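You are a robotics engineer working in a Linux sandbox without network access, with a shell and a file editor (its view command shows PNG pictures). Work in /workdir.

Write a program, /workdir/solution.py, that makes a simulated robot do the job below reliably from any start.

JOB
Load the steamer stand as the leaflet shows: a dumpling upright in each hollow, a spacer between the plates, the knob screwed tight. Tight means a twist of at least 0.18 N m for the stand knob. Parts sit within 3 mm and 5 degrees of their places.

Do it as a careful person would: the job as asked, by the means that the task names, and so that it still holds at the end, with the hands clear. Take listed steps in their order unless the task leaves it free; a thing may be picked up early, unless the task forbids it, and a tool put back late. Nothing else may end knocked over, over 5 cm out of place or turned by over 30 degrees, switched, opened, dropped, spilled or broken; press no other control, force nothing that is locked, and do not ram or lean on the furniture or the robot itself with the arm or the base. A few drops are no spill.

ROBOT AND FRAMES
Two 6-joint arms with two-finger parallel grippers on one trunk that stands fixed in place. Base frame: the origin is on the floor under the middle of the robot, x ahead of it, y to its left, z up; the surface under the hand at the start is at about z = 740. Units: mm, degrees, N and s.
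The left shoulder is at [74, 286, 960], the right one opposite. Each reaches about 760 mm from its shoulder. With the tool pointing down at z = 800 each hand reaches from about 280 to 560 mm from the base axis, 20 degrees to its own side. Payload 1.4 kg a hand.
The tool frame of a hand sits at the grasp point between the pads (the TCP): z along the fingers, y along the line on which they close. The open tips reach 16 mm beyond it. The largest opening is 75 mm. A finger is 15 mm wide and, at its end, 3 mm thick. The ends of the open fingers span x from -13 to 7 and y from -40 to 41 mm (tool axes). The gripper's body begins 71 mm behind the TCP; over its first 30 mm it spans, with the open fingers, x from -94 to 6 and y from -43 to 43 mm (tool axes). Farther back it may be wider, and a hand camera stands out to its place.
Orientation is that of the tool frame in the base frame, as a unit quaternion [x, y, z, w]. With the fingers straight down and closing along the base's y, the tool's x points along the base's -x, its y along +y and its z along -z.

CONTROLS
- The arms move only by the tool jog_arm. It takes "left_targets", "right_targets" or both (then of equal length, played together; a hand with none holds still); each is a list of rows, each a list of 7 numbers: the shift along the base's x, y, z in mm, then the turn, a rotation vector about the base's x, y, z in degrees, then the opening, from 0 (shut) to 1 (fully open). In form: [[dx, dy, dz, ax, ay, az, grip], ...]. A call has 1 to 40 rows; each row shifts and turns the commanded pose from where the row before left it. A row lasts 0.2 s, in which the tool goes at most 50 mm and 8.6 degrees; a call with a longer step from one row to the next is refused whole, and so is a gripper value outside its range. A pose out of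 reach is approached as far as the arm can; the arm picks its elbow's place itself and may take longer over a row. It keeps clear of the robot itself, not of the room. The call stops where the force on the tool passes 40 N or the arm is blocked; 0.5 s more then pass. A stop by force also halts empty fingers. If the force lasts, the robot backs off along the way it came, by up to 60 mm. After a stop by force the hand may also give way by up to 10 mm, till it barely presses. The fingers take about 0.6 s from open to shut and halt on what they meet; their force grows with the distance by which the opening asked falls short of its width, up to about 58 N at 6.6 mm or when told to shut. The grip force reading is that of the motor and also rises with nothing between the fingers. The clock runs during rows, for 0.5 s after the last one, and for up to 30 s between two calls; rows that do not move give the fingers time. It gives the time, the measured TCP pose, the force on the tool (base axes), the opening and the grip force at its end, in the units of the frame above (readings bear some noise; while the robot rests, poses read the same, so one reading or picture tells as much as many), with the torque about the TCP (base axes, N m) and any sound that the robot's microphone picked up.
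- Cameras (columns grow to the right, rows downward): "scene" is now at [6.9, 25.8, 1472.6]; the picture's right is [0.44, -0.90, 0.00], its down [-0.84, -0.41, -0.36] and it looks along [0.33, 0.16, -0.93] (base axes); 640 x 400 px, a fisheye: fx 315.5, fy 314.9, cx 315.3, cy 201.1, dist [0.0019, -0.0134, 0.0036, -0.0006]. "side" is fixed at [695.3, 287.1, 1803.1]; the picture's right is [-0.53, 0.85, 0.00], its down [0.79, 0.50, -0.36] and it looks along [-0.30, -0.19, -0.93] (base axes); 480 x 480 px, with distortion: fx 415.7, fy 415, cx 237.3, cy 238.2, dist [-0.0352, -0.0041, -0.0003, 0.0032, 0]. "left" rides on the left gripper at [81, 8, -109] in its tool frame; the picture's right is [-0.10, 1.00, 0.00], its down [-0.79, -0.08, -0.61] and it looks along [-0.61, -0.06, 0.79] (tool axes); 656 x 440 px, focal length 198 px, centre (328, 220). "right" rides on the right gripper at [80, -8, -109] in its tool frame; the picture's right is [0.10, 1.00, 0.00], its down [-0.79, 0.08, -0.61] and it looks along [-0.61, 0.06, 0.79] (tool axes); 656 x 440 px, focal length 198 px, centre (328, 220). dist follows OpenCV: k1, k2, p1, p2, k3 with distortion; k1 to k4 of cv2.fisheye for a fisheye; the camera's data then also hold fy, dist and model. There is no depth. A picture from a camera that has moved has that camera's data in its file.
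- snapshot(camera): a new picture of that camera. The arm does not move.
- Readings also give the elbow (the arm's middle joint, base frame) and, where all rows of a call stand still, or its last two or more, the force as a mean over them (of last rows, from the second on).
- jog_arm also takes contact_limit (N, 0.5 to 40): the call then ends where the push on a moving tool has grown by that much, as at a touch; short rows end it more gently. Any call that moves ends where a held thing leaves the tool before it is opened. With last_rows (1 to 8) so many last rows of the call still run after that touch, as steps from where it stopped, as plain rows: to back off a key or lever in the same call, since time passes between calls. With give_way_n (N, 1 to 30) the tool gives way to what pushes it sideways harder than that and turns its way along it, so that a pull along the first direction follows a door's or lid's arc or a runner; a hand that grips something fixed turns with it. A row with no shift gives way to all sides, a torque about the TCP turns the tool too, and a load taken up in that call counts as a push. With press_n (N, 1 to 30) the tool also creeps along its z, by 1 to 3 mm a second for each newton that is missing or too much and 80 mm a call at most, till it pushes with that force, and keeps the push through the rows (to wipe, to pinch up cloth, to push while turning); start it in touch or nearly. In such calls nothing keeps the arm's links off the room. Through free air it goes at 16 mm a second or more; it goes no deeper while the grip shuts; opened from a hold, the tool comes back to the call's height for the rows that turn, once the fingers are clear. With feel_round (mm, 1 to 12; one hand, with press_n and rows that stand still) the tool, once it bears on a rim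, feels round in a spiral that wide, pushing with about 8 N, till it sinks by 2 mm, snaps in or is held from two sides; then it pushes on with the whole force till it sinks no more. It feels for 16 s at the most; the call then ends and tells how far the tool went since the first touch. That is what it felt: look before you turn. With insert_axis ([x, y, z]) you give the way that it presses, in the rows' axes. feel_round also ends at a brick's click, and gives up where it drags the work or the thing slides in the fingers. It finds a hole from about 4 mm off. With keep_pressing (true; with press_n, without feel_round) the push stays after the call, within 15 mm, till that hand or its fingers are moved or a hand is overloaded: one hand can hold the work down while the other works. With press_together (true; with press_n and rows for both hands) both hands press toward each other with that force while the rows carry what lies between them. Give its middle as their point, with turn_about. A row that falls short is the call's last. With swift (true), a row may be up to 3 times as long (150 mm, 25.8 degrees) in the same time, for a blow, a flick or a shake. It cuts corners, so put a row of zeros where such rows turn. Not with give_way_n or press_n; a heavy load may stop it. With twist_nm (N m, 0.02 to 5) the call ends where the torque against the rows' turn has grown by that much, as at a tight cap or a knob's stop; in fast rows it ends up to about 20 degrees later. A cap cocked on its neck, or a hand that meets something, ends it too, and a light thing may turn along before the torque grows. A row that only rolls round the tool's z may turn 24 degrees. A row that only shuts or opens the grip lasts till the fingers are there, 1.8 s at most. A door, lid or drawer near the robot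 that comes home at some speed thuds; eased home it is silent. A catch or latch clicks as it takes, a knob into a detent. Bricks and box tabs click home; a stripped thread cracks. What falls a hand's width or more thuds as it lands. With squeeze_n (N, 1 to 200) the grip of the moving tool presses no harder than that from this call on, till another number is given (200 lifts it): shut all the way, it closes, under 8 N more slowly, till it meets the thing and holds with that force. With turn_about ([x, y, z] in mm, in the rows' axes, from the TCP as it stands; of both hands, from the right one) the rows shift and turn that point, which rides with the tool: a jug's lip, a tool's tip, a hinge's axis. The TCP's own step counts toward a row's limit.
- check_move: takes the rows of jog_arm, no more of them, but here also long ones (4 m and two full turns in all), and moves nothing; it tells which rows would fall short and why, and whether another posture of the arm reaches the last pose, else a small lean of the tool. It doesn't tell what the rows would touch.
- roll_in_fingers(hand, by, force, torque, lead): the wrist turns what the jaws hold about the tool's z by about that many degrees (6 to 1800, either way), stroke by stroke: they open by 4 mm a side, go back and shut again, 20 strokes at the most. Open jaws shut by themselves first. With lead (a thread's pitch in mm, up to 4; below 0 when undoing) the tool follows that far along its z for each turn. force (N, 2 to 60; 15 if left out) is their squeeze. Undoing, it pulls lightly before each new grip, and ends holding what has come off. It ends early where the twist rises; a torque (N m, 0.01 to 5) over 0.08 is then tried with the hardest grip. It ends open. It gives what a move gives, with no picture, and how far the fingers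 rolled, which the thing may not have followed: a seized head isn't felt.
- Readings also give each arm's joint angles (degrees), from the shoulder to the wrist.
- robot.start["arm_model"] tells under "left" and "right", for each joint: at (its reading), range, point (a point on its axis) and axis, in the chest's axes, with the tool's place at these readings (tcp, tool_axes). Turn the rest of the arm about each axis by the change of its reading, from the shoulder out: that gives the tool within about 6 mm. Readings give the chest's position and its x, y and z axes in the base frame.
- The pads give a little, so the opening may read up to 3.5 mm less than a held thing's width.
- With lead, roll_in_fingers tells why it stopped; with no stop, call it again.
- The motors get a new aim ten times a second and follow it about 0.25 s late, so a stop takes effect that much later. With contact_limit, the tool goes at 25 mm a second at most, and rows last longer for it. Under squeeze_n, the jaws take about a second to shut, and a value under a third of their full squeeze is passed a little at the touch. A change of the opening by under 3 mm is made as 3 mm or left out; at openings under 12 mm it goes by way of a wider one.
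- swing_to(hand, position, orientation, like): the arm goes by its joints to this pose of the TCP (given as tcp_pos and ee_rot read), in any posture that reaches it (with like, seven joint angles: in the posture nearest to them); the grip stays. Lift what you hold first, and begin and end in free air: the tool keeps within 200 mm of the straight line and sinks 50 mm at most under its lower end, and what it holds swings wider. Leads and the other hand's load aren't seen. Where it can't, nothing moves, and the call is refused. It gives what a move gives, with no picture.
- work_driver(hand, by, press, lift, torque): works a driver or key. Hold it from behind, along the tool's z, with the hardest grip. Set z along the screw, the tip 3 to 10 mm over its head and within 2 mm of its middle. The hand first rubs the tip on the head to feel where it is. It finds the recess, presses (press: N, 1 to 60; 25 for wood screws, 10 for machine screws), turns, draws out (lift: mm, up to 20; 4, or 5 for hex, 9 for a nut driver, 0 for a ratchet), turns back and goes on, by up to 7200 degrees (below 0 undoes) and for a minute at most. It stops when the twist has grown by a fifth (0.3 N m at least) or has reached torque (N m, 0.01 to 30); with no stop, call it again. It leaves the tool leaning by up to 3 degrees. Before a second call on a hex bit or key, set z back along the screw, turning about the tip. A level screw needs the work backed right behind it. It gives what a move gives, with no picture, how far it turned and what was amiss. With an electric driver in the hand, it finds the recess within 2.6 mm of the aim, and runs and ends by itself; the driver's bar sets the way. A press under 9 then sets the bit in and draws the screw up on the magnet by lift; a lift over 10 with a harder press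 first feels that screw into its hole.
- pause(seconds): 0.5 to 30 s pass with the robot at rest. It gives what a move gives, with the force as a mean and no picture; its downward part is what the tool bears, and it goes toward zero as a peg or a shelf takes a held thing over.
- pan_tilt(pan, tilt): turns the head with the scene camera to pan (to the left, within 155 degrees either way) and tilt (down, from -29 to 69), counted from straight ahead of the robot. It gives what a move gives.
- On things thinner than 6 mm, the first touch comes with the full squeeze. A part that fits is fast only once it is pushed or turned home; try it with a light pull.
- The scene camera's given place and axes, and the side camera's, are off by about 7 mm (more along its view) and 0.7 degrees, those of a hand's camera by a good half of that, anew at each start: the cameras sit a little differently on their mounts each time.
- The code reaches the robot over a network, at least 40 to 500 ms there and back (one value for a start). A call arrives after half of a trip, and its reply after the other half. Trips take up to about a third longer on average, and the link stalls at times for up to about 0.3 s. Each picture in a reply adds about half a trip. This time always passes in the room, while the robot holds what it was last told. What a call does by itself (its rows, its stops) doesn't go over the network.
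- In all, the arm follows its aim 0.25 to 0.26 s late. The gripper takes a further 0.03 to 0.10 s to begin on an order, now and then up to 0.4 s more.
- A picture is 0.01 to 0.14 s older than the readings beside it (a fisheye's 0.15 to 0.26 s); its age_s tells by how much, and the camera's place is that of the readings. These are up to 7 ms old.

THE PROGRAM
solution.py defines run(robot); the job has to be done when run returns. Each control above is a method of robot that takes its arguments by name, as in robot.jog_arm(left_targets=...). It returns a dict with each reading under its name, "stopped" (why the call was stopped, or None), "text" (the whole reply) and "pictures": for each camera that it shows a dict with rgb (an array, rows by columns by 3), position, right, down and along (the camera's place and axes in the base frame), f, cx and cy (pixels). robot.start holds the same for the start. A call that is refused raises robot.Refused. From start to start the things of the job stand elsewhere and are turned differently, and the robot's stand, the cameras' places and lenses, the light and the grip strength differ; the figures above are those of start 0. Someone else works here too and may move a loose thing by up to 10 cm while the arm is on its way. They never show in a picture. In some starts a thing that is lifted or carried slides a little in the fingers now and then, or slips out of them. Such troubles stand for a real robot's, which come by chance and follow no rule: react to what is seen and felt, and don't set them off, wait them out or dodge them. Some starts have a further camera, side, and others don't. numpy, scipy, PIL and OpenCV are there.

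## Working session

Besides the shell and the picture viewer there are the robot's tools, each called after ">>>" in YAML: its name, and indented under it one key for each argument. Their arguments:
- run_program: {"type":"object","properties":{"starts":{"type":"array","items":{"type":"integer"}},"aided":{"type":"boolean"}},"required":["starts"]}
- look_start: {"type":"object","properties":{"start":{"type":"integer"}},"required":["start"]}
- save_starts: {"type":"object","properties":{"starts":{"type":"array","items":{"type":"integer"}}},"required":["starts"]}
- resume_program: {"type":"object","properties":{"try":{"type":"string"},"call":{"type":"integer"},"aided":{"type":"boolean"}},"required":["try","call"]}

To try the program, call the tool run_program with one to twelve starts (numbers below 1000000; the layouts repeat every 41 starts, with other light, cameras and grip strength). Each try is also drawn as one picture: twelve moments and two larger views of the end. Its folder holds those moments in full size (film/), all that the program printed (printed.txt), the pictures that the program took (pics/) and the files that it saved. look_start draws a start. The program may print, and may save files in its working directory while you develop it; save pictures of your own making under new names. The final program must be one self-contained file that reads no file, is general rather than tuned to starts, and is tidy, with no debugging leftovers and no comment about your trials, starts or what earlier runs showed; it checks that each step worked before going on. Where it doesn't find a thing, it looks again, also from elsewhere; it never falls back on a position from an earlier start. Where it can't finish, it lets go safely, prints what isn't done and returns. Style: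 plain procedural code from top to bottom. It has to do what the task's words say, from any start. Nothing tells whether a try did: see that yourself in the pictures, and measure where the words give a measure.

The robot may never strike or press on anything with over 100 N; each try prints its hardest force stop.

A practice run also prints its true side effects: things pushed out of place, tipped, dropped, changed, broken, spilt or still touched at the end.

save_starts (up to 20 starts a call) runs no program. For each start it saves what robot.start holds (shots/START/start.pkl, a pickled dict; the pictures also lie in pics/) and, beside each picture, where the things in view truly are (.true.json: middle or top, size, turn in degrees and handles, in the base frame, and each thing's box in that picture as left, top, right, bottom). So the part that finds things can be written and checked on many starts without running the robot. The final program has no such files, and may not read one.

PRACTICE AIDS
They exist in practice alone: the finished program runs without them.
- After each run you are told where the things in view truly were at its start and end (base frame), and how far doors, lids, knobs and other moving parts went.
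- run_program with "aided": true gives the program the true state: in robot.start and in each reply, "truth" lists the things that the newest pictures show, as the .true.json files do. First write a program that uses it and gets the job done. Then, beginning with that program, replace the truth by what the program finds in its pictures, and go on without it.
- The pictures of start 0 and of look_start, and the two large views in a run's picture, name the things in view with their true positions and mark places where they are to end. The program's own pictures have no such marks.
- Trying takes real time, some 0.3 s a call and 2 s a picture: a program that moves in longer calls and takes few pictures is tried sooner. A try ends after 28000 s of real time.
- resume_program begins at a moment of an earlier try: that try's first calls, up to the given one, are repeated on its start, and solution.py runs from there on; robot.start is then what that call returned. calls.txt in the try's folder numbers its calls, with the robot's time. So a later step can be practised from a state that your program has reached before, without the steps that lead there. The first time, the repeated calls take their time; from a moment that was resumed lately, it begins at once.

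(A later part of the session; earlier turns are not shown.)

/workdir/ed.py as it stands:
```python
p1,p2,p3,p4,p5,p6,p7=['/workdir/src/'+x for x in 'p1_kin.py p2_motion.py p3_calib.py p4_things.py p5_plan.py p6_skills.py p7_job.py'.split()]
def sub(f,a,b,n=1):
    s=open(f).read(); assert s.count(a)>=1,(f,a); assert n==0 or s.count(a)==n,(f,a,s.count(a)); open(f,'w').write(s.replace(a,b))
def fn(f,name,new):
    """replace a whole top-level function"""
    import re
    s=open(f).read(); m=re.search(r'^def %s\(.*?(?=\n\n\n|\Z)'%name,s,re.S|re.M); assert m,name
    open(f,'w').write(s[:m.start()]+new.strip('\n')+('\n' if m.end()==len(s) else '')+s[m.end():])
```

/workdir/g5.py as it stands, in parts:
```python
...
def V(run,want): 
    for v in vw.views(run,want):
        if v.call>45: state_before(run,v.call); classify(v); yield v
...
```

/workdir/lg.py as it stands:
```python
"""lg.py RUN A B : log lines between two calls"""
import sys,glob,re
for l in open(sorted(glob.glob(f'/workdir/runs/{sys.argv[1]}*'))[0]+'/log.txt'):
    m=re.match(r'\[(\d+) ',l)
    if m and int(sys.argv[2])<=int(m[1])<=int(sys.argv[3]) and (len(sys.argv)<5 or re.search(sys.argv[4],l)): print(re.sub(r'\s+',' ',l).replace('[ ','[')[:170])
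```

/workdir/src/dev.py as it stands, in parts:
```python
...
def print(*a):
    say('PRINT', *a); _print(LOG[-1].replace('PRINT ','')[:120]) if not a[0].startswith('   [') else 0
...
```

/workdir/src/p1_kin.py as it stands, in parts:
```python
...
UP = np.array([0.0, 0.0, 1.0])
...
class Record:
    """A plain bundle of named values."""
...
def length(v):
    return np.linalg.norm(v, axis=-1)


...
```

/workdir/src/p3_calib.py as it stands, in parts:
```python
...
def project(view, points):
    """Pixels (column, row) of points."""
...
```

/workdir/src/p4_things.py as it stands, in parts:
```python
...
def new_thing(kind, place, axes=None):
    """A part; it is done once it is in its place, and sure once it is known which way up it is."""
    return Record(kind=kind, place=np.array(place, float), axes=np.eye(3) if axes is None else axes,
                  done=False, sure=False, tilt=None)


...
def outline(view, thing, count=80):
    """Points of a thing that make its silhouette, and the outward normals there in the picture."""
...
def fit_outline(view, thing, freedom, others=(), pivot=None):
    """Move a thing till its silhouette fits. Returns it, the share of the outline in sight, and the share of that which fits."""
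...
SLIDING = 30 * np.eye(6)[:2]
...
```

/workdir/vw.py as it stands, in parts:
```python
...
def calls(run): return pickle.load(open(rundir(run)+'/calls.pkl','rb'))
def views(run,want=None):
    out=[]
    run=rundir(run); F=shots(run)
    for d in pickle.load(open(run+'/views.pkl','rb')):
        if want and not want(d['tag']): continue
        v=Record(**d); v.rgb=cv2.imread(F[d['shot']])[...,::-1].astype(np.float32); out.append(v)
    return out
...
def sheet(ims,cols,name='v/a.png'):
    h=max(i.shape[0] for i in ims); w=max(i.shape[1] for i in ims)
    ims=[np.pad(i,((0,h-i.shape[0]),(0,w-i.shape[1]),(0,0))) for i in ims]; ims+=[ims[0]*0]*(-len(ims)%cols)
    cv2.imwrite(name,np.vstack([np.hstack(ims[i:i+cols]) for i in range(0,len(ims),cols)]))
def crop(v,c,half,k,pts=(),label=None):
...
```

```bash
cd /workdir && cat src/p4_things.py
```

```text
# ---------------------------------------------------------------- shapes

# Every part is round. Its outline is given as (radius, height above its base).
PROFILES = {
    "stand": [(62, 2.6), (13.5, 15), (12, 22)],
    "rod": [(4, 0), (4, 168)],
    "plate": [(63, 0), (76, 11), (84, 11), (84, 12.2), (12, 12.2), (12, 28)],
    "spacer": [(11, 0), (11, 23), (10, 24)],
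    "knob": [(11, 0), (11, 9), (14.7, 13), (14.7, 29), (12, 32)],
    "dumpling": [(12, 0), (15.8, 2.5), (18.2, 6.5), (19.2, 11.5), (18.8, 16), (16.8, 21.5), (12.8, 27), (7.5, 32), (3.2, 36), (1.5, 39)]}
HEIGHT = {kind: profile[-1][1] for kind, profile in PROFILES.items()}
RADIUS = {kind: max(r for r, _ in profile) for kind, profile in PROFILES.items()}
WAIST = {"stand": 2.6, "plate": 12.2, "spacer": 12.0, "knob": 21.0, "dumpling": 11.5}  # where each is widest
FALLEN = {"spacer": [90], "knob": [84, 180]}  # the leans at which these can lie; a dumpling can at almost any
SMALL = {"spacer": 30, "knob": 20, "dumpling": 42}  # the parts that can fall over, and the lean from which they right themselves
DECK = 12.2
HOLLOWS = 50 * toward(45 + 90.0 * np.arange(4)) + 3 * UP
STEAM_HOLES = np.array([r * toward(90.0 * k + angle) + DECK * UP for k in range(4)
                        for r, angle in [(58, 0), (66, -5), (66, 5), (75, -9), (75, 0), (75, 9)]])
PLEATS, PLEATED, PLEAT_ANGLES = 11, 0.43, np.arange(66) * 360 / 66
PLEAT_POINTS = np.array([np.interp(z, [15, 21, 27, 33], [16.9, 14.7, 10.5, 5.2]) * toward(PLEAT_ANGLES) + z * UP for z in np.arange(13, 30, 2.0)])
COUNT = {"stand": 1, "plate": 3, "spacer": 2, "knob": 1, "dumpling": 12}
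NEAR = 45.0  # distances beyond this are of no interest


def surface_points(kind, around):
    return np.array([r * toward(a) + z * UP for r, z in PROFILES[kind] for a in np.arange(around) * 360 / around])


def distance_table(kind):
    """Signed distance to a part's surface by radius and height, in half millimetres."""
    half = np.array(PROFILES[kind], np.float32)
    polygon = np.vstack([half, half[::-1] * np.float32([-1, 1])])
    return np.array([[-cv2.pointPolygonTest(polygon, (r, z), True) for z in np.arange(-NEAR, HEIGHT[kind] + NEAR, 0.5)]
                     for r in np.arange(0, RADIUS[kind] + NEAR, 0.5)])


CLOUDS = {kind: surface_points(kind, 72) for kind in PROFILES}
DISTANCES = {kind: distance_table(kind) for kind in PROFILES}


def new_thing(kind, place, axes=None):
    """A part; it is done once it is in its place, and sure once it is known which way up it is."""
    return Record(kind=kind, place=np.array(place, float), axes=np.eye(3) if axes is None else axes,
                  done=False, sure=False, tilt=None)


def on_thing(thing, points):
    return thing.place + points @ thing.axes.T


def surface_distance(thing, points):
    local = (points - thing.place) @ thing.axes
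    return map_coordinates(DISTANCES[thing.kind], [2 * length(local[..., :2]), 2 * (local[..., 2] + NEAR)], order=1, mode="nearest")


def lean_of(thing):
    return np.degrees(np.arccos(np.clip(thing.axes[2, 2], -1, 1)))


def waist_of(thing):
    return on_thing(thing, WAIST[thing.kind] * UP)


def support_height(kind, places):
    """The level that a part rests on at these places: the table, the tray's leaf or, if it is small, a plate."""
    level = TABLE + 4.0 * (plan_value(W.room_on_leaf, places) > 0)
    for plate in W.things:
        if plate.kind == "plate" and kind in SMALL:
            off = length((places[..., None, :] - on_thing(plate, HOLLOWS))[..., :2]).min(-1)
            over = length((places - plate.place)[..., :2]) < RADIUS["plate"]
            level = np.maximum(level, over * (plate.place[2] + np.interp(off, [7, 22], [HOLLOWS[0, 2], DECK])))
    return level


def resting(kind, place, axes=np.eye(3)):
    """A part with these axes that touches down with its waist over a place."""
    height = support_height(kind, place) - (CLOUDS[kind] @ axes[2]).min() * (axes[2, 2] < 1)
    return new_thing(kind, at_height(place - WAIST[kind] * axes[:, 2], height), axes)


def with_rod(things):
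    return things + [new_thing("rod", thing.place, thing.axes) for thing in things if thing.kind == "stand"]


def hand_blocks(side, width):
    """The gripper as convex blocks in the tool's axes, each the corners of a lower and an upper rectangle."""
    def rectangle(x0, x1, y0, y1, z):
        return [(x0, y0, z), (x1, y0, z), (x1, y1, z), (x0, y1, z)]
    gap, lens = width / 2, 8 * side
    blocks = [[rectangle(-8, 7, s * gap, s * (gap + 3), 16), rectangle(-13, 7, s * gap, s * (gap + 6.5), 0)] for s in (1, -1)]
    blocks += [[rectangle(-13, 7, s * gap, s * (gap + 6.5), 0), rectangle(-66, 7, s * (gap + 2), s * (gap + 24), -62)] for s in (1, -1)]
    boxes = [(-94, 7, -gap - 24, gap + 24, -63, -72), (-94, 6, -43, 43, -72, -101), (-72, -16, -28, 28, -101, -200),
             (-16, 78, lens - 9, lens + 9, -118, -130), (75, 100, lens - 13, lens + 13, -108, -134)]
    return np.array(blocks + [[rectangle(*box[:4], box[4]), rectangle(*box[:4], box[5])] for box in boxes], float)


# ---------------------------------------------------------------- seeing the parts

def ramp(value, zero, one):
    return np.clip((value - zero) / (one - zero), 0, 1)


def classify(view):
    """Grade each pixel as pale (steel, dough), brass, dark or leaf, with the table's red as the standard."""
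    table = table_mask(view) > 0
    standard = np.median(view.rgb[table], 0) if table.sum() > 2000 else np.float32([110, 62, 53])
    red, green, blue = np.moveaxis(cv2.GaussianBlur(view.rgb, (0, 0), 0.5) * np.float32([110, 62, 53]) / standard + 0.5, -1, 0)
    dark = ramp(np.maximum(red, green), 78, 36)
    leaf = ramp(red / green, 0.98, 0.74) * ramp(blue / green, 0.85, 0.7)
    pale = ramp(green / red, 0.66, 0.88) * (1 - leaf)
    brass = ramp(blue / green, 0.72, 0.4) * ramp(red / green, 1.0, 1.15)
    view.grades = {"leaf": leaf, "spacer": brass, "knob": np.maximum(dark, pale * ramp(green, 110, 80)),
                   "plate": pale, "stand": pale, "dumpling": pale * (1 - dark),
                   "table": 1 - np.maximum.reduce([pale, brass, dark, leaf])}


def paint(mask, view, points, border):
    hull = cv2.convexHull(np.clip(np.round(project(view, points)), -5000, 5000).astype(np.int32))
    cv2.fillConvexPoly(mask, hull, 0)
    cv2.polylines(mask, [hull], True, 0, 2 * border + 1)


def in_sight(view, others):
    """1 where a pixel shows neither the gripper nor one of these things."""
    mask = np.ones(view.rgb.shape[:2], np.float32)
    if view.camera in HANDS:
        place, axes = view.tool
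        for block in hand_blocks(W.arms[view.camera].side, view.width)[:7]:
            paint(mask, view, place + block.reshape(-1, 3) @ axes.T, 2)
    for other in with_rod(others):
        points = on_thing(other, CLOUDS[other.kind][::3])
        if ((points - view.place) @ view.axes[:, 2]).min() > 15:
            paint(mask, view, points, 1)
    return mask


def outline(view, thing, count=80):
    """Points of a thing that make its silhouette, and the outward normals there in the picture."""
    cloud = on_thing(thing, CLOUDS[thing.kind])
    pixels = project(view, cloud)
    loop = cv2.convexHull(pixels.astype(np.float32), returnPoints=False).ravel()
    steps = pixels[np.roll(loop, -1)] - pixels[loop]
    run = np.r_[0, np.cumsum(length(steps))]
    at = np.interp((np.arange(count) + 0.5) / count * run[-1], run, np.arange(len(run)))
    edge = np.minimum(at.astype(int), len(loop) - 1)
    points = cloud[loop][edge] + (at - edge)[:, None] * (cloud[np.roll(loop, -1)] - cloud[loop])[edge]
    real = surface_distance(thing, points) < 0.5
    return points[real], (unit(steps)[edge] @ np.array([[0, -1], [1, 0]]))[real]


def moved(thing, change, pivot):
    """A thing shifted (first three numbers) and turned about a pivot (last three)."""
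    rotation = turn(change[3:])
    return new_thing(thing.kind, pivot + change[:3] + rotation @ (thing.place - pivot), rotation @ thing.axes)


def pixel_slopes(view, points, freedom, pivot):
    """How the pixels of points move with each freedom, a row of shift and turn."""
    motion = freedom[:, None, :3] + np.cross(np.radians(freedom[:, None, 3:]), points - pivot)
    return np.moveaxis(project(view, points + 0.01 * motion) - project(view, points), 0, -1) * 100


def fit_outline(view, thing, freedom, others=(), pivot=None):
    """Move a thing till its silhouette fits. Returns it, the share of the outline in sight, and the share of that which fits."""
    pivot = thing.place if pivot is None else pivot
    mask, grade = in_sight(view, list(others)), view.grades[thing.kind].astype(np.float32)
    scale = view.focal[0] / length(thing.place - view.place)
    amounts = np.zeros(len(freedom))
    for reach in (12, 6, 3, 1.5, 1.5):
        points, normals = outline(view, moved(thing, amounts @ freedom, pivot))
        span = int(2 * min(reach, 0.7 * RADIUS[thing.kind]) * scale) + 7
        along = np.arange(-span, span + 1) / 2
        lines = project(view, points)[:, None] + along[:, None] * normals[:, None]
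        values, clear = sample(grade, lines, 0), sample(mask, lines, 0) > 0.9
        sums = np.pad(np.cumsum(values, 1), ((0, 0), (1, 0))) / 5
        inside, outside = sums[:, 5:-5] - sums[:, :-10], sums[:, 10:] - sums[:, 5:-5]
        usable = np.lib.stride_tricks.sliding_window_view(clear, 10, axis=1).all(-1)
        where = along[4:-5] + 0.25
        best = np.argmax((inside - outside) * usable - 0.15 * abs(where) / along[-1], 1)[:, None]
        contrast = np.take_along_axis((inside - outside) * usable, best, 1)[:, 0]
        miss = where[best[:, 0]] + 2.5 * (np.take_along_axis(inside + outside, best, 1)[:, 0] - 1).clip(-0.3, 0.3)
        slope = np.einsum("nk,nkf->nf", normals, pixel_slopes(view, points, freedom, pivot))
        start, left = amounts, miss
        for tolerance in (reach * scale, 0.5 * reach * scale, 0.3 * reach * scale + 0.3):
            weight = ramp(contrast, 0.3, 0.55) / (1 + (left / tolerance) ** 2)
            amounts = np.linalg.solve(slope.T * weight @ slope + np.eye(len(freedom)), slope.T * weight @ (miss + slope @ start))
            left = miss - slope @ (amounts - start)
    seen = usable[:, len(where) // 2]
    fits = seen & (contrast > 0.35) & (abs(left) < 0.8 + 0.9 * scale)
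    found = moved(thing, amounts @ freedom, pivot)
    found.misfit = (np.where(fits, abs(left) / (0.8 + 0.9 * scale), 1) @ seen + 1) / (seen.sum() + 1)
    return found, seen.mean(), fits.sum() / max(seen.sum(), 1)


def fit_holes(view, plate, freedom, others=(), search=6.0, yaws=np.arange(-45, 45, 1.0)):
    """Move a plate till its steam holes fit. Returns it and the number of holes that do."""
    grey = cv2.GaussianBlur(np.log(view.rgb.mean(2) + 8), (0, 0), 0.5)
    size = 2 * int(2.6 * view.focal[0] / length(plate.place - view.place)) + 3
    spots = cv2.morphologyEx(grey, cv2.MORPH_BLACKHAT, np.ones((size, size))) * in_sight(view, list(others))
    flat = sample(spots, project(view, on_thing(plate, level_grid((0, 0), 100, 1.0, DECK))), 0)
    flat = np.minimum(flat, 0.6)
    flat = cv2.GaussianBlur(flat, (0, 0), 1.2) - cv2.GaussianBlur(flat, (0, 0), 3.0)
    shifts = (square(search, 1.0) + [100, 100, 0])[:, None]
    scores = np.array([sample(flat, shifts + STEAM_HOLES @ about(2, yaw).T, 0).sum(1) for yaw in yaws])
    yaw, shift = np.unravel_index(np.argmax(scores), scores.shape)
    found = new_thing("plate", on_thing(plate, shifts[shift, 0] - [100, 100, 0]), plate.axes @ about(2, yaws[yaw]))
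    pivot, amounts = on_thing(found, 20 * UP), np.zeros(len(freedom))
    patch = square(4, 0.5)[length(square(4, 0.5)) <= 4]
    for tolerance in (2.0, 1.0, 0.4, 0.3):
        now = moved(found, amounts @ freedom, pivot)
        points = on_thing(now, STEAM_HOLES)
        pixels = project(view, points[:, None] + patch @ now.axes.T)
        values = sample(spots, pixels, 0)
        peak = values.max(1)
        core = np.maximum(values - 0.4 * peak[:, None], 0) + 1e-9
        miss = (core[..., None] * pixels).sum(1) / core.sum(1)[:, None] - project(view, points)
        round_spot = (peak > 0.15) & ((core > 1e-6).mean(1) < 0.5)
        weight = round_spot / (1 + (length(miss) / tolerance) ** 2) ** 2 / 0.04
        slope = pixel_slopes(view, points, freedom, pivot)
        amounts = np.linalg.solve(np.einsum("n,nki,nkj->ij", weight, slope, slope) + np.eye(len(freedom)),
                                  np.einsum("n,nki,nk->i", weight, slope, miss + slope @ amounts))
    return moved(found, amounts @ freedom, pivot), int((round_spot & (length(miss) < 0.5)).sum())


def fit_pleats(view, dumpling, shifts, others=(), squash=np.eye(3)):
    """Shift a dumpling till its pleats fit. Returns it and their score, which passes PLEATED where they do."""
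    scale = view.focal[0] / length(dumpling.place - view.place)
    grey, mask = np.log(view.rgb.mean(2) + 8), in_sight(view, list(others))
    creases = (cv2.GaussianBlur(grey, (0, 0), 1.6 * scale) - cv2.GaussianBlur(grey, (0, 0), max(0.45 * scale, 0.5))).clip(-0.04, 0.04)
    points = dumpling.place + PLEAT_POINTS @ (squash @ dumpling.axes).T
    normals = unit(np.cross(np.gradient(points, axis=1), np.gradient(points, axis=0)))
    facing = ramp((normals * unit(view.place - points)).sum(-1), 0.2, 0.5)
    facing[0, 0] += 1e-6
    waves = np.exp(1j * PLEATS * np.radians(PLEAT_ANGLES + 0 * facing))[facing > 0]
    pixels = project(view, points[facing > 0] + shifts[:, None])
    weight, values = facing[facing > 0] * sample(mask, pixels, 0), sample(creases, pixels, 0)
    values -= ((values * weight).sum(1) / (weight.sum(1) + 1e-6))[:, None]
    first, second = (values * weight) @ waves, (values * weight) @ waves ** 2
    strength = abs(first) + (second * np.conj(unit(first[:, None])[:, 0]) ** 2).real
    scores = strength / np.sqrt(((values ** 2 + 1e-5) * weight).sum(1) * max(facing.sum(), 150) + 1e-9)
    peak = np.maximum(scores - 0.85 * scores.max(), 1e-9) * (length(shifts - shifts[np.argmax(scores)]) < 2.5)
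    return new_thing("dumpling", dumpling.place + peak @ shifts / peak.sum(), dumpling.axes), scores.max()


def square(half, step=0.75):
    """Level shifts in all directions."""
    return level_grid((0, 0), half, step, 0).reshape(-1, 3)


SINKING = 30 * np.eye(6)[2:3]
SLIDING = 30 * np.eye(6)[:2]
SLIDING_AND_SPINNING = np.diag([30, 30, 0.3, 0.1, 0.1, 30])


def resting_axes(kind, step):
    """The ways in which a small part can rest: upright, or fallen toward bearings a step apart."""
    return [np.eye(3)] + [about(2, way) @ about(1, lean) for lean in FALLEN[kind]
                          for way in range(0, 180 if kind == "spacer" else 360, step if lean < 180 else 360)]


def identify(view, kind, place, others):
    """The resting pose in which a spacer or the knob best fits the picture near a place; None if none does."""
    options = []
    for axes in resting_axes(kind, 12):
        guess = resting(kind, place, axes)
        found, seen, fits = fit_outline(view, guess, SLIDING, others)
        if seen > 0.4 and fits > 0.6 and length(found.place - guess.place) < 15:
            options.append((0.5 - found.misfit + 0.03 * (axes[2, 2] == 1), found))
    merit, found = max(options, key=lambda option: option[0], default=(0, None))
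    note("identify", kind, ['%.2f %d %d' % (m, lean_of(t), bearing(t.axes[:, 2])) for m, t in sorted(options, key=lambda o: -o[0])[:4]], options and '%.2f' % options[0][0])
    return found if merit > 0 else None


# A dumpling that may lie any way is told by the directions of the edges in a patch square to the line
# of sight. These are kept as complex numbers of twice their angle, so that light and dark don't matter.
PATCH, LIKELY = level_grid((0, 0), 29.6, 0.8, 0), 0.52
WAYS = np.array([(1 - z * z) ** 0.5 * toward(137.5 * n) + z * UP for n, z in enumerate(np.linspace(-0.998, 0.998, 500))])


def edges_of(patch):
    down, right = np.gradient(patch, 0.8)
    return (right + 1j * down) ** 2


def filled_patch(points):
    """The area that points cover in the patch, and the edges along its border."""
    corners = cv2.convexHull(np.int32((points[..., :2].reshape(-1, 2) - PATCH[0, 0, :2]) * 20))
    area = cv2.fillConvexPoly(np.zeros(PATCH.shape[:2], np.float32), corners, 1, cv2.LINE_8, 4)
    edges = edges_of(gaussian_filter(area, 1.6))
    return area, edges / (abs(edges).max() + 1e-9)


@cache
def dumpling_patterns():
    """For each way that a dumpling's axis may point: the edges of its outline, rim and pleats, and its plain base."""
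    heights = np.arange(0, 39.1, 0.5)[:, None]
    radii = np.interp(heights, *np.array(PROFILES["dumpling"]).T[::-1]) - 0.4
    skin = radii[..., None] * toward(np.arange(0, 360, 1.5)) + (heights[..., None] - WAIST["dumpling"]) * UP
    pleats = np.gradient(gaussian_filter(skin, (1.5, 0, 0)), axis=0)
    normals, patterns = unit(np.cross(np.gradient(skin, axis=1), pleats)), []
    for way in WAYS:
        axes = upright(way)
        points, shown = skin @ axes, (normals @ axes[:, 2] > 0.25) & (heights > 6) & (heights < 35)
        border, (base, rim) = filled_patch(points[::2, ::4])[1], filled_patch(points[0])
        rim = rim * (way[2] < -0.1) * ramp(abs(border), 0.5, 0)
        inside, edges = ramp(abs(border) + abs(rim), 0.5, 0), 0 * border
        columns, rows = np.rint((points[shown][:, :2] - PATCH[0, 0, :2]) / 0.8).astype(int).T
        edges[rows, columns] = -(unit(pleats[shown] @ axes[:, :2]) @ [1, 1j]) ** 2
        edges = edges * inside + 2.2 * border + 2 * rim
        pattern = np.ravel([edges.real, edges.imag, -0.6 * base * inside * (way[2] < -0.1)])
        patterns.append(pattern / length(pattern) * max(1 - way[2] / 4, 1) / 37.5)
    return np.float32(patterns)


def facing(view, place):
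    """The axes of a patch at a place, as rows; the last points at the camera."""
    back = unit(view.place - place)
    across = unit(np.cross(UP + 1e-6, back))
    return np.array([across, np.cross(back, across), back])


def edge_fields(view, patches):
    """For each patch of points, the directions of the edges there and which points are in sight."""
    grey, mask = np.log(view.rgb.mean(2) + 8), in_sight(view, held_things(view))
    for pixels in (project(view, patch) for patch in patches):
        edges = edges_of(sample(grey, pixels, 0))
        real, imaginary, energy = cv2.split(cv2.GaussianBlur(np.dstack([edges.real, edges.imag, abs(edges)]), (0, 0), 0.9))
        yield (real + 1j * imaginary) / (energy + 1.5e-4), sample(mask, pixels, 0) > 0.9


def bare_floors(view, place):
    """The hollows near a place whose round floors can be seen; they look much like a dumpling's base."""
    plates = [plate for plate in obstacles() if plate.kind == "plate" and length((plate.place - place)[:2]) < 95]
    if not plates:
        return []
    floors = on_thing(fit_holes(view, max(plates, key=lambda plate: plate.place[2]), SLIDING_AND_SPINNING)[0], HOLLOWS)
    ring = np.exp(-2j * np.radians(bearing(PATCH))) * (abs(length(PATCH) - 15) < 2)
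    return [floor for floor, (edges, clear) in zip(floors, edge_fields(view, floors[:, None, None] + PATCH))
            if (edges * ring)[clear].real.sum() > 0.43 * (abs(ring)[clear].sum() + 40)]


def match_dumpling(view, waists):
    """Scores by place and by way for a dumpling with its waist there; they pass LIKELY where one is."""
    patches = (waist + PATCH @ facing(view, waist) for waist in waists)
    fields = [np.ravel(np.float32([edges.real, edges.imag, abs(edges) - 0.3]) * clear) for edges, clear in edge_fields(view, patches)]
    nearest = np.argmax(WAYS @ facing(view, waists.mean(0)).T @ WAYS.T, 1)
    scores = np.array(fields) @ dumpling_patterns()[nearest].T
    for floor in bare_floors(view, waists.mean(0)):
        scores[length(np.cross(unit(waists - view.place), floor + 4 * UP - view.place)) < 20] *= 0.5
    return scores


def sight_dumpling(view, waist, reach):
    """For each way, a dumpling's best score within reach of a place and the direction in which the camera then sees it."""
    waists = waist + square(reach, 1.5) @ facing(view, waist)
    scores = match_dumpling(view, waists)
    peaks = np.maximum(scores - scores.max(0) + 0.04, 0)
    return Record(scores=scores.max(0), camera=view.place, directions=unit(peaks.T @ (waists - view.place)))


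def dumpling_from(sightings, waist, axis=None):
    """The dumpling that these sightings near a place agree on, its score, and its lead over all other ways."""
    scores = np.mean([sighting.scores for sighting in sightings], 0)
    near = WAYS @ (WAYS[np.argmax(scores)] if axis is None else axis)
    peak = np.maximum(scores - scores[near > 0.95].max() + 0.04, 0) * (near > 0.9)
    guess = resting("dumpling", waist, upright(unit(peak @ WAYS) if axis is None else axis).T)
    normal = np.diag([0.01, 0.01, 0.15 if axis is None else 0.01])
    pull = normal @ (waist_of(guess) if axis is None else waist)
    for sighting in sightings:
        direction = unit(peak @ sighting.directions)
        across = (np.eye(3) - np.outer(direction, direction)) * ramp(peak @ sighting.scores / peak.sum(), 0.35, 0.7)
        normal, pull = normal + across, pull + across @ sighting.camera
    guess.place = guess.place + np.linalg.solve(normal, pull) - waist_of(guess)
    return guess, scores[near > 0.95].max(), scores[near > 0.95].max() - scores[near < 0.7].max()


def scan_for_dumpling(view, plate, known):
    """A dumpling anywhere on a plate but where those that are known lie; or None."""
    waists = plate.place + square(78, 3.0)[length(square(78, 3.0)) < 78]
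    waists[:, 2] = support_height("dumpling", waists) + 17
    apart = [length(np.cross(unit(waists - view.place), on_thing(other, 16 * UP) - view.place)) > 27 for other in known]
    free = np.all(apart + [length((waists - plate.place)[:, :2]) > 25], 0)
    scores = match_dumpling(view, waists[free]).max(1) if free.any() else np.zeros(1)
    note("scan %.2f" % scores.max(), free.any() and waists[free][np.argmax(scores)])
    return resting("dumpling", waists[free][np.argmax(scores)]) if scores.max() > LIKELY else None


def find_shapes(view, kind, middle, half, others=(), level=TABLE):
    """Things of a kind's colour and size within a square of a level, the best fitting first."""
    radius = RADIUS[kind]
    grid = level_grid(middle, half + 2 * radius, radius / 7, level + min(0.5 * HEIGHT[kind], 0.8 * radius))
    pixels = project(view, grid)
    flat, clear = sample(view.grades[kind].astype(np.float32), pixels, 0), sample(in_sight(view, list(others)), pixels, 0)
    away = length(level_grid((0, 0), 12, 1, 0)) / 7
    disc, ring = (cv2.filter2D(flat * clear, -1, np.float32(k)) / (cv2.filter2D(clear, -1, np.float32(k)) + 0.1 * k.sum())
                  for k in (away < 0.8, (away > 1.25) & (away < 1.7)))
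    score = disc - ring
    peaks = (score == cv2.dilate(score, np.ones((11, 11)))) & (score > 0.3)
    found = []
    for value, spot in sorted(zip(score[peaks], grid[peaks]), key=lambda pair: -pair[0])[:40]:
        guess = resting(kind, spot) if level == TABLE else new_thing(kind, at_height(spot, level))
        thing, seen, fits = fit_outline(view, guess, SLIDING, others)
        thing, seen, fits = fit_outline(view, thing, SLIDING, others) if fits > 0.3 else (thing, seen, fits)
        if seen > 0.4 and fits > 0.5 and all(length(thing.place - other.place) > radius for _, other in found):
            found.append((fits * (1 + seen) + value / 4, thing))
    return [thing for _, thing in sorted(found, key=lambda pair: -pair[0])]


# ---------------------------------------------------------------- the layout, from the head camera

PLAN = level_grid((450, 100), 900, 4.0, TABLE)  # the cells of the maps of the table


def plan_value(cells, points):
    index = np.clip(np.rint((points[..., :2] - PLAN[0, 0, :2]) / 4).astype(int), 0, len(PLAN) - 1)
    return cells[index[..., 1], index[..., 0]]


def distance_from(cells):
    return 4 * cv2.distanceTransform(np.uint8(~cells), cv2.DIST_L2, 5) - 2


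def largest_patch(cells):
    _, labels, stats, _ = cv2.connectedComponentsWithStats(np.uint8(cells))
    return labels == 1 + np.argmax(stats[1:, cv2.CC_STAT_AREA]) if len(stats) > 1 else cells


def filled(polygon):
    corners = np.rint((polygon.reshape(-1, 2) - PLAN[0, 0, :2]) / 4).astype(np.int32)
    return cv2.fillConvexPoly(np.zeros(PLAN.shape[:2], np.uint8), corners, 1) > 0


def head_view(pan=10, tilt=55):
    W.robot.pan_tilt(pan=pan, tilt=tilt)
    W.robot.pause(seconds=0.5)
    view = new_view("scene")
    locate_view(view, 60)
    classify(view)
    return view


def map_fixtures(view):
    """Map the table's extent, the tray and whatever else stands in the way."""
    pixels = project(view, PLAN)
    bare, leaf, pale = (sample(view.grades[name].astype(np.float32), pixels, 0) > 0.5 for name in ("table", "leaf", "plate"))
    table = filled(cv2.convexHull(np.float32(PLAN[largest_patch(cv2.erode(np.uint8(bare), np.ones((3, 3))))][:, :2])))
    leaf = largest_patch(sample(view.grades["leaf"].astype(np.float32), project(view, PLAN + 4 * UP), 0) * table > 0.5)
    if leaf.sum() < 1000:
        raise Trouble("the tray is not in sight")
    middle, size, angle = cv2.minAreaRect(np.float32(PLAN[leaf][:, :2]))
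    leaf, tray = (filled(cv2.boxPoints((middle, np.add(size, rim), angle))) for rim in (0, 30))
    unknown = cv2.morphologyEx(np.uint8(table & pale & ~tray), cv2.MORPH_CLOSE, np.ones((5, 5))) > 0
    leaflet = largest_patch(unknown)
    leaflet = filled(cv2.convexHull(np.float32(PLAN[leaflet][:, :2]))) if leaflet.sum() > 2200 else leaflet & False
    crossbar = (PLAN[..., 0] < 166) & (abs(PLAN[..., 1]) < 430)
    shoulders = np.minimum(*(length((PLAN - arm.foot)[..., :2]) for arm in W.arms.values())) < 65
    W.to_leaflet = distance_from(leaflet)
    W.walls = [(distance_from(tray & ~leaf), 0, TABLE + 13), (W.to_leaflet, 0, TABLE + 240),
               (distance_from(crossbar), 805, 882), (distance_from(shoulders), 805, 1010)]
    W.on_table = table
    W.room_on_table = np.minimum(distance_from(~table) - 10, distance_from(tray | leaflet))
    W.room_on_leaf = distance_from(~leaf)
```

```bash
cd /workdir && cat g5.py vw.py; python3 lg.py 040_start61 0 330 'spacer|PRINT' | cut -c1-150 | head -30
```

```text
import off, vw, time, glob
from off import *
def note(*a): print('     ',*[str(x).replace('np.float64','') for x in a])
off.note=note
for k in ("fit_pleats","spot","spot_stand","check_load"): setattr(off,k,off.REAL[k]); globals()[k]=off.REAL[k]
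def state_before(run,call):
    F=sorted(glob.glob(vw.rundir(run)+'/state_*'),key=lambda f:int(f.split('_')[-1][:-4]))
    load_state(Fake(None),[f for f in F if int(f.split('_')[-1][:-4])<call][-1])
def V(run,want): 
    for v in vw.views(run,want):
        if v.call>45: state_before(run,v.call); classify(v); yield v
if __name__=='__main__':
  for run,cs in (('023_start4',(91,130,135)),('023_start1',None),('023_start24',(127,145,163,172))):
    seen={}
    for v in V(run,lambda t:t=='hover_over'):
        if cs and v.call not in cs: continue
        t=min(obstacles(),key=lambda t:length((t.place-v.tool[0])[:2]))
        if t.kind not in FALLEN or length((t.place-v.tool[0])[:2])>25: continue
        seen[t.kind]=seen.get(t.kind,0)+1
        if seen[t.kind]>4: continue
        t0=time.time(); f=identify(v,t.kind,waist_of(t),in_the_way(v,t.kind,t.place,t))
        print(run,v.call,t.kind,f and (waist_of(f)-waist_of(t),lean_of(f).round()),'%.1fs'%(time.time()-t0))
import pickle,glob,cv2,numpy as np,sys
exec(''.join(open(f).read() for f in sorted(glob.glob('/workdir/src/p*.py'))))
np.set_printoptions(precision=2,suppress=True,linewidth=170)
W.arms={'left':Record(side=1,foot=np.array([60,300,960.])),'right':Record(side=-1,foot=np.array([60,-300,960.]))}; W.tray=None
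def rundir(run): return sorted(glob.glob(f'/workdir/runs/{run}*'))[0]
def shots(run):
    num=lambda f:int(f.split('/')[-1].split('_')[0]); F=sorted(glob.glob(run+'/pics/*.png'),key=num)
    n=sum(len(r.get('pictures') or {}) for k,_,r in pickle.load(open(run+'/calls.pkl','rb'))[1:] if r!='refused')
    return F[len(F)-n:]
def calls(run): return pickle.load(open(rundir(run)+'/calls.pkl','rb'))
def views(run,want=None):
    out=[]
    run=rundir(run); F=shots(run)
    for d in pickle.load(open(run+'/views.pkl','rb')):
        if want and not want(d['tag']): continue
        v=Record(**d); v.rgb=cv2.imread(F[d['shot']])[...,::-1].astype(np.float32); out.append(v)
    return out
def bgr(a,gamma=.8): return np.ascontiguousarray((255*(np.clip(np.nan_to_num(a),0,255)/255)**gamma).astype(np.uint8)[...,::-1])
def sheet(ims,cols,name='v/a.png'):
    h=max(i.shape[0] for i in ims); w=max(i.shape[1] for i in ims)
    ims=[np.pad(i,((0,h-i.shape[0]),(0,w-i.shape[1]),(0,0))) for i in ims]; ims+=[ims[0]*0]*(-len(ims)%cols)
    cv2.imwrite(name,np.vstack([np.hstack(ims[i:i+cols]) for i in range(0,len(ims),cols)]))
def crop(v,c,half,k,pts=(),label=None):
    c=np.round(c); t=(np.arange(2*half*k)+.5)/k-half
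    s=-1 if v.camera!='scene' else 1
    px=np.dstack(np.meshgrid(c[0]+s*t,c[1]+s*t)).astype('f4')
    im=bgr(cv2.remap(v.rgb,px[...,0],px[...,1],cv2.INTER_CUBIC))
    for n,P in enumerate(pts):
        for p in np.reshape(P,(-1,2)):
            if np.isfinite(p).all(): cv2.circle(im,tuple(np.clip(np.round((s*(p-c)+half)*k-.5),-99,9999).astype(int).tolist()),1,[(0,255,0),(255,128,0),(0,255,255),(255,0,255)][n%4],-1)
    cv2.putText(im,label if label is not None else f'{v.tag} {v.call}',(3,13),0,.45,(255,255,0))
    return im
def side(v,c,half,z0,z1,k,label=None,ticks=10):
    """picture resampled on the vertical plane through c facing the camera; k px per mm"""
    d=unit((np.array([c[0],c[1],0])-v.place)*[1,1,0]); r=np.array([d[1],-d[0],0])
    u,z=np.meshgrid(np.arange(-half*k,half*k+1)/k,z1-np.arange(0,(z1-z0)*k+1)/k)
    px=project(v,np.array([c[0],c[1],0])+u[...,None]*r+z[...,None]*UP).astype('f4')
    im=bgr(cv2.remap(v.rgb,px[...,0],px[...,1],cv2.INTER_CUBIC))
    for zz in range(int(np.ceil(z0/ticks)*ticks),int(z1)+1,ticks):
        y=int(round((z1-zz)*k)); cv2.line(im,(0,y),(8,y),(0,255,0)); cv2.putText(im,str(zz),(9,y+4),0,.35,(0,255,0))
    for uu in range(-int(half//5*5),int(half)+1,5):
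        x=int(round((uu+half)*k)); cv2.line(im,(x,im.shape[0]-1),(x,im.shape[0]-(16 if uu==0 else 9 if uu%10==0 else 5)),(0,255,255))
    cv2.putText(im,label if label is not None else f'{v.tag} {v.call}',(40,13),0,.45,(255,255,0))
    return im
def top(v,c,half,k,label=None,pts=()):
    g=level_grid(c,half,1/k,c[2]); px=project(v,g).astype('f4')
    im=bgr(cv2.remap(v.rgb,px[...,0],px[...,1],cv2.INTER_CUBIC))
    for n,P in enumerate(pts):
        for p in np.reshape(P,(-1,np.shape(P)[-1])):
            cv2.circle(im,(int(round((p[0]-c[0]+half)*k)),int(round((p[1]-c[1]+half)*k))),1,[(0,255,0),(255,128,0),(0,255,255),(255,0,255)][n%4],-1)
    cv2.putText(im,label if label is not None else f'{v.tag} {v.call}',(3,13),0,.45,(255,255,0))
    return im
def tri(obs):
    A=np.zeros((3,3));b=np.zeros(3)
    for v,px in obs:
        d=rays(v,px); M=np.eye(3)-np.outer(d,d); A+=M; b+=M@v.place
    p=np.linalg.solve(A,b); return p,[project(v,p)-px for v,px in obs]
def plot(pts,title='',w=260,h=300):
    """pts: (x,y,colour index,filled)"""
    im=np.full((h,w,3),255,np.uint8)
    if not len(pts): return im
    P=np.array(pts,float); lo,hi=P[:,:2].min(0),P[:,:2].max(0); pad=(hi-lo)*.06+1e-3; lo-=pad; hi+=pad
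    f=lambda x,y:(int(34+(x-lo[0])/(hi[0]-lo[0])*(w-38)),int(h-16-(y-lo[1])/(hi[1]-lo[1])*(h-32)))
    for k in (0,1):
        st=min(s for s in (.01,.02,.05,.1,.2,.5,1,2,5,10,20,50,100,200,500) if (hi[k]-lo[k])/s<(5.5,9)[k])
        for t in np.arange(np.ceil(lo[k]/st)*st,hi[k],st):
            a,b=(f(t,lo[1]),f(t,hi[1])) if k==0 else (f(lo[0],t),f(hi[0],t)); cv2.line(im,a,b,(215,)*3)
            cv2.putText(im,'%g'%round(t,3),(a[0]-10,h-3) if k==0 else (0,a[1]+4),0,.35,(0,0,0))
    for x,y,c,fill in P: cv2.circle(im,f(x,y),3 if fill else 2,[(0,0,255),(255,0,0),(0,150,0),(0,0,0),(200,0,200),(0,160,220)][int(c)%6],-1 if fill else 1)
    cv2.putText(im,title,(40,12),0,.45,(0,0,0)); return im

def show(v,things,half=60,k=3,label=None):
    P=[project(v,outline(v,t)[0]) for t in things]+[project(v,on_thing(t,STEAM_HOLES)) for t in things if t.kind=='plate']
    return crop(v,project(v,on_thing(things[0],HEIGHT[things[0].kind]/2*UP)),half,k,P,label)
[43 125s] found spacer [527.5 -0.66 740. ] 0.0 T [-2.5 0.7 0. ] tilt 0 
[43 125s] found spacer [583.93 -49.37 740. ] 0.0 T [-2.9 1.4 0. ] tilt 0 
[174 414s] FETCH spacer [527.5 -0.66 740. ] left tilt -13 pick -150 cost 19.7 
[180 440s] spot spacer True (array([524.47, -1.91, 740. ]), array([-3.03, -1.26, 0. ]), 0) 1.00 0.95 0.00 doubt 0.12 T [0.5 1.9 0. ] tilt 0 
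[188 456s] in hand spacer True [0.59 -0.97] [0. 0. 0.] 21.1 15.8 T [1.2 1.8 -0. ] tilt 0 
[190 460s] in hand spacer True [-2.33 0.26] [0. 0. 0.] 21.1 15.5 T [1.3 1. 0. ] tilt 1 
[192 465s] in hand spacer True [-1.58 -0.32] [0. 0. 0.] 21.1 16.3 T [0.3 0.3 2.9] tilt 1 
[194 468s] in hand spacer False [-1.49 -0.56] [0. 0. 0.] 21.1 16.1 T [1.2 0.6 3.3] tilt 0 
[200 481s] in hand spacer False [-5.79 -4.93] [0. 0. 0.] 21.1 15.7 T [0.4 0.4 3.3] tilt 0 
[206 494s] on the rod? spacer False [0. 0. 25.97] T [0. 1.5 0. ] tilt 0 
[206 494s] PRINT Trying again: the spacer is not to be seen on the rod. 
[208 497s] on the rod? spacer False [0. 0. 27.78] T [0.1 1.6 0. ] tilt 0 
[212 509s] on the rod? spacer False [0. 0. 5.83] T [0. 1.6 0. ] tilt 0 
[216 520s] on the rod? spacer False [0. 0. 5.94] T [-0.2 1.7 0. ] tilt 0 
[224 542s] on the rod? spacer False [0. 0. 4.97] T [-0.4 1.3 0. ] tilt 0 
[228 553s] on the rod? spacer False [0. 0. 5.43] T [-0.3 1.7 0. ] tilt 0 
[233 569s] on the rod? spacer False [0. 0. -20.] T [-0.3 1.3 0. ] tilt 0 
[294 735s] SHIFT spacer [583.93 -49.37 740. ] -> [462. 48. 740.] right tilt 30 25.56468958912178 40.0 cost 26.1 
[298 745s] spot spacer True (array([580.72, -49.25, 740. ]), array([-3.21, 0.12, 0. ]), 0) 1.00 1.00 0.00 doubt 0.13 T [0.3 1.2 0. ] tilt 0 
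[304 756s] in hand spacer True [0.27 0.47] [0. 0. 0.] 20.7 16.3 T [0.4 2.1 0. ] tilt 0 
[306 759s] in hand spacer True [0.06 0.12] [0. 0. 0.] 20.7 16.2 T [0.1 1.5 0.3] tilt 1 
[308 763s] in hand spacer True [0.21 0.2 ] [0. 0. 0.] 20.7 16.2 T [-0.7 0.7 0.5] tilt 1 
[314 773s] spot spacer True (array([461.8 , 50.34, 740. ]), array([-0.2 , 2.34, 0. ]), 0) 1.00 1.00 0.00 doubt 0.14 T [0.2 0.7 0. ] tilt 0 
[314 773s] FETCH spacer [461.8 50.34 740. ] left tilt -13 pick 60 cost 17.6 
[319 790s] spot spacer True (array([461.76, 50.33, 740. ]), array([-0.04, -0.02, 0. ]), 0) 1.00 0.94 0.00 doubt 0.13 T [0.2 0.7 0. ] tilt 0 
[325 801s] in hand spacer True [0.06 1.83] [0. 0. 0.] 20.7 15.7 T [0.2 1.1 -0. ] tilt 0 
[327 805s] in hand spacer True [-2.52 -1.36] [0. 0. 0.] 20.7 15.6 T [1. 0.2 -0.2] tilt 0 
[329 809s] in hand spacer False [-0.68 -0.66] [0. 0. 0.] 20.7 15.7 T [-0.6 0.7 3.1] tilt 0 
```

```bash
cd /workdir && cat > g15.py <<'EOF'
from g5 import *
ims=[]
for run,cs in (('040_start61',(319,327,410,415,206)),('040_start55',(260,1030))):
  for v in V(run,lambda t:True):
    if v.call not in cs: continue
    T=[t for t in vw.calls(run)[v.call][2]['truth'] if 'spacer' in t['name']]
    c=min((np.array(t['centre']) for t in T),key=lambda c:length(c-v.tool[0]))
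    t=new_thing('spacer',c-12*UP)
    f,seen,fits=fit_outline(v,t,SLIDING)
    print(run,v.call,v.tag,f.place-t.place,seen,fits,f.misfit)
    a=vw.crop(v,project(v,c),32,4,[project(v,outline(v,f)[0])[::3]])
    g=Record(**{**vars(v),'rgb':np.dstack([v.grades['spacer']*255]*3).astype('f4')})
    ims+=[a,vw.crop(g,project(v,c),32,4)]
vw.sheet(ims,6)
EOF
python3 g15.py 2>&1 | tail
```

```text
(no output)
```

View /workdir/v/a.png

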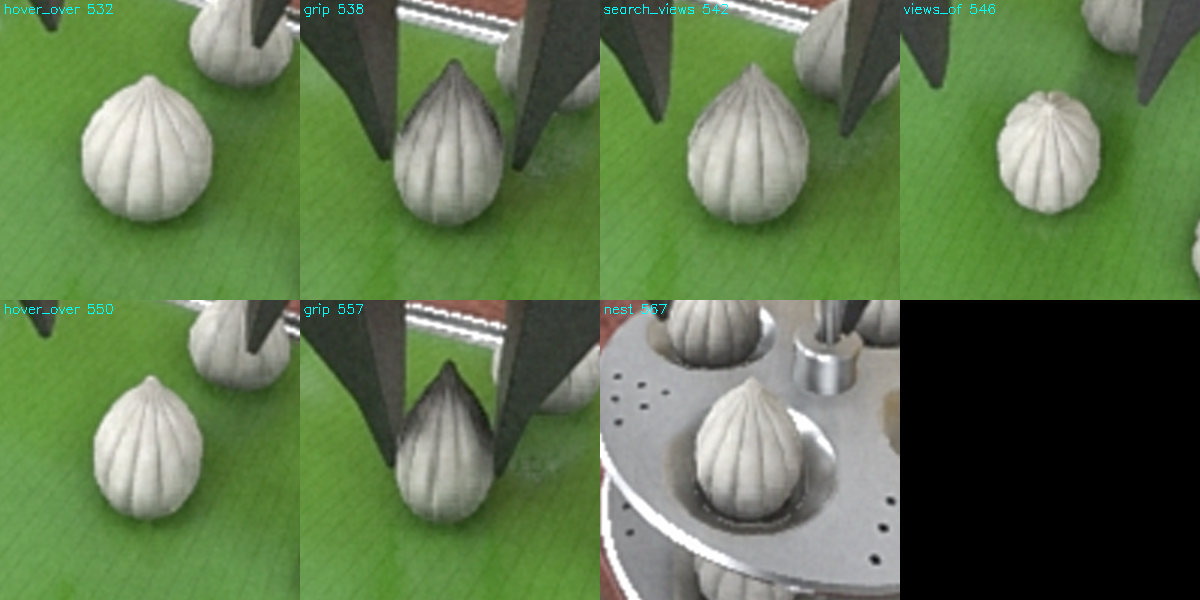

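```bash
cd /workdir && python3 - <<'EOF'
from ed import *
sub('vw.py',"def views(run,want=None):","def views(run,want=None,only=None):")
sub('vw.py',"        if want and not want(d['tag']): continue","        if want and not want(d['tag']) or only is not None and d['call'] not in only: continue")
sub('g5.py',"def V(run,want): \n    for v in vw.views(run,want):","def V(run,want=None,only=None): \n    for v in vw.views(run,want,only):")
sub('g15.py',"V(run,lambda t:True)","V(run,None,cs)")
EOF
python3 g15.py 2>&1 | tail
```

```text
040_start61 206 leave_rod [-3.82 -3.4   0.  ] 1.0 0.4375 0.7505685105814666
040_start61 319 hover_over [-0.23 -0.66  0.  ] 1.0 0.9625 0.6013368675995897
040_start61 327 take [-1.77  0.08  0.  ] 0.3875 0.6451612903225806 0.5933789701107823
040_start61 410 put_down [ 1.67 -2.67  0.  ] 0.9375 0.6266666666666667 0.5448928800899155
040_start61 415 views_of [ 2.74 -1.87  0.  ] 1.0 0.95 0.5640286838662086
040_start55 260 leave_rod [-4.19 -4.18  0.  ] 1.0 0.375 0.7670258856254061
040_start55 1030 leave_rod [ 0.46 -2.9   0.  ] 1.0 0.475 0.6916390200962561
```

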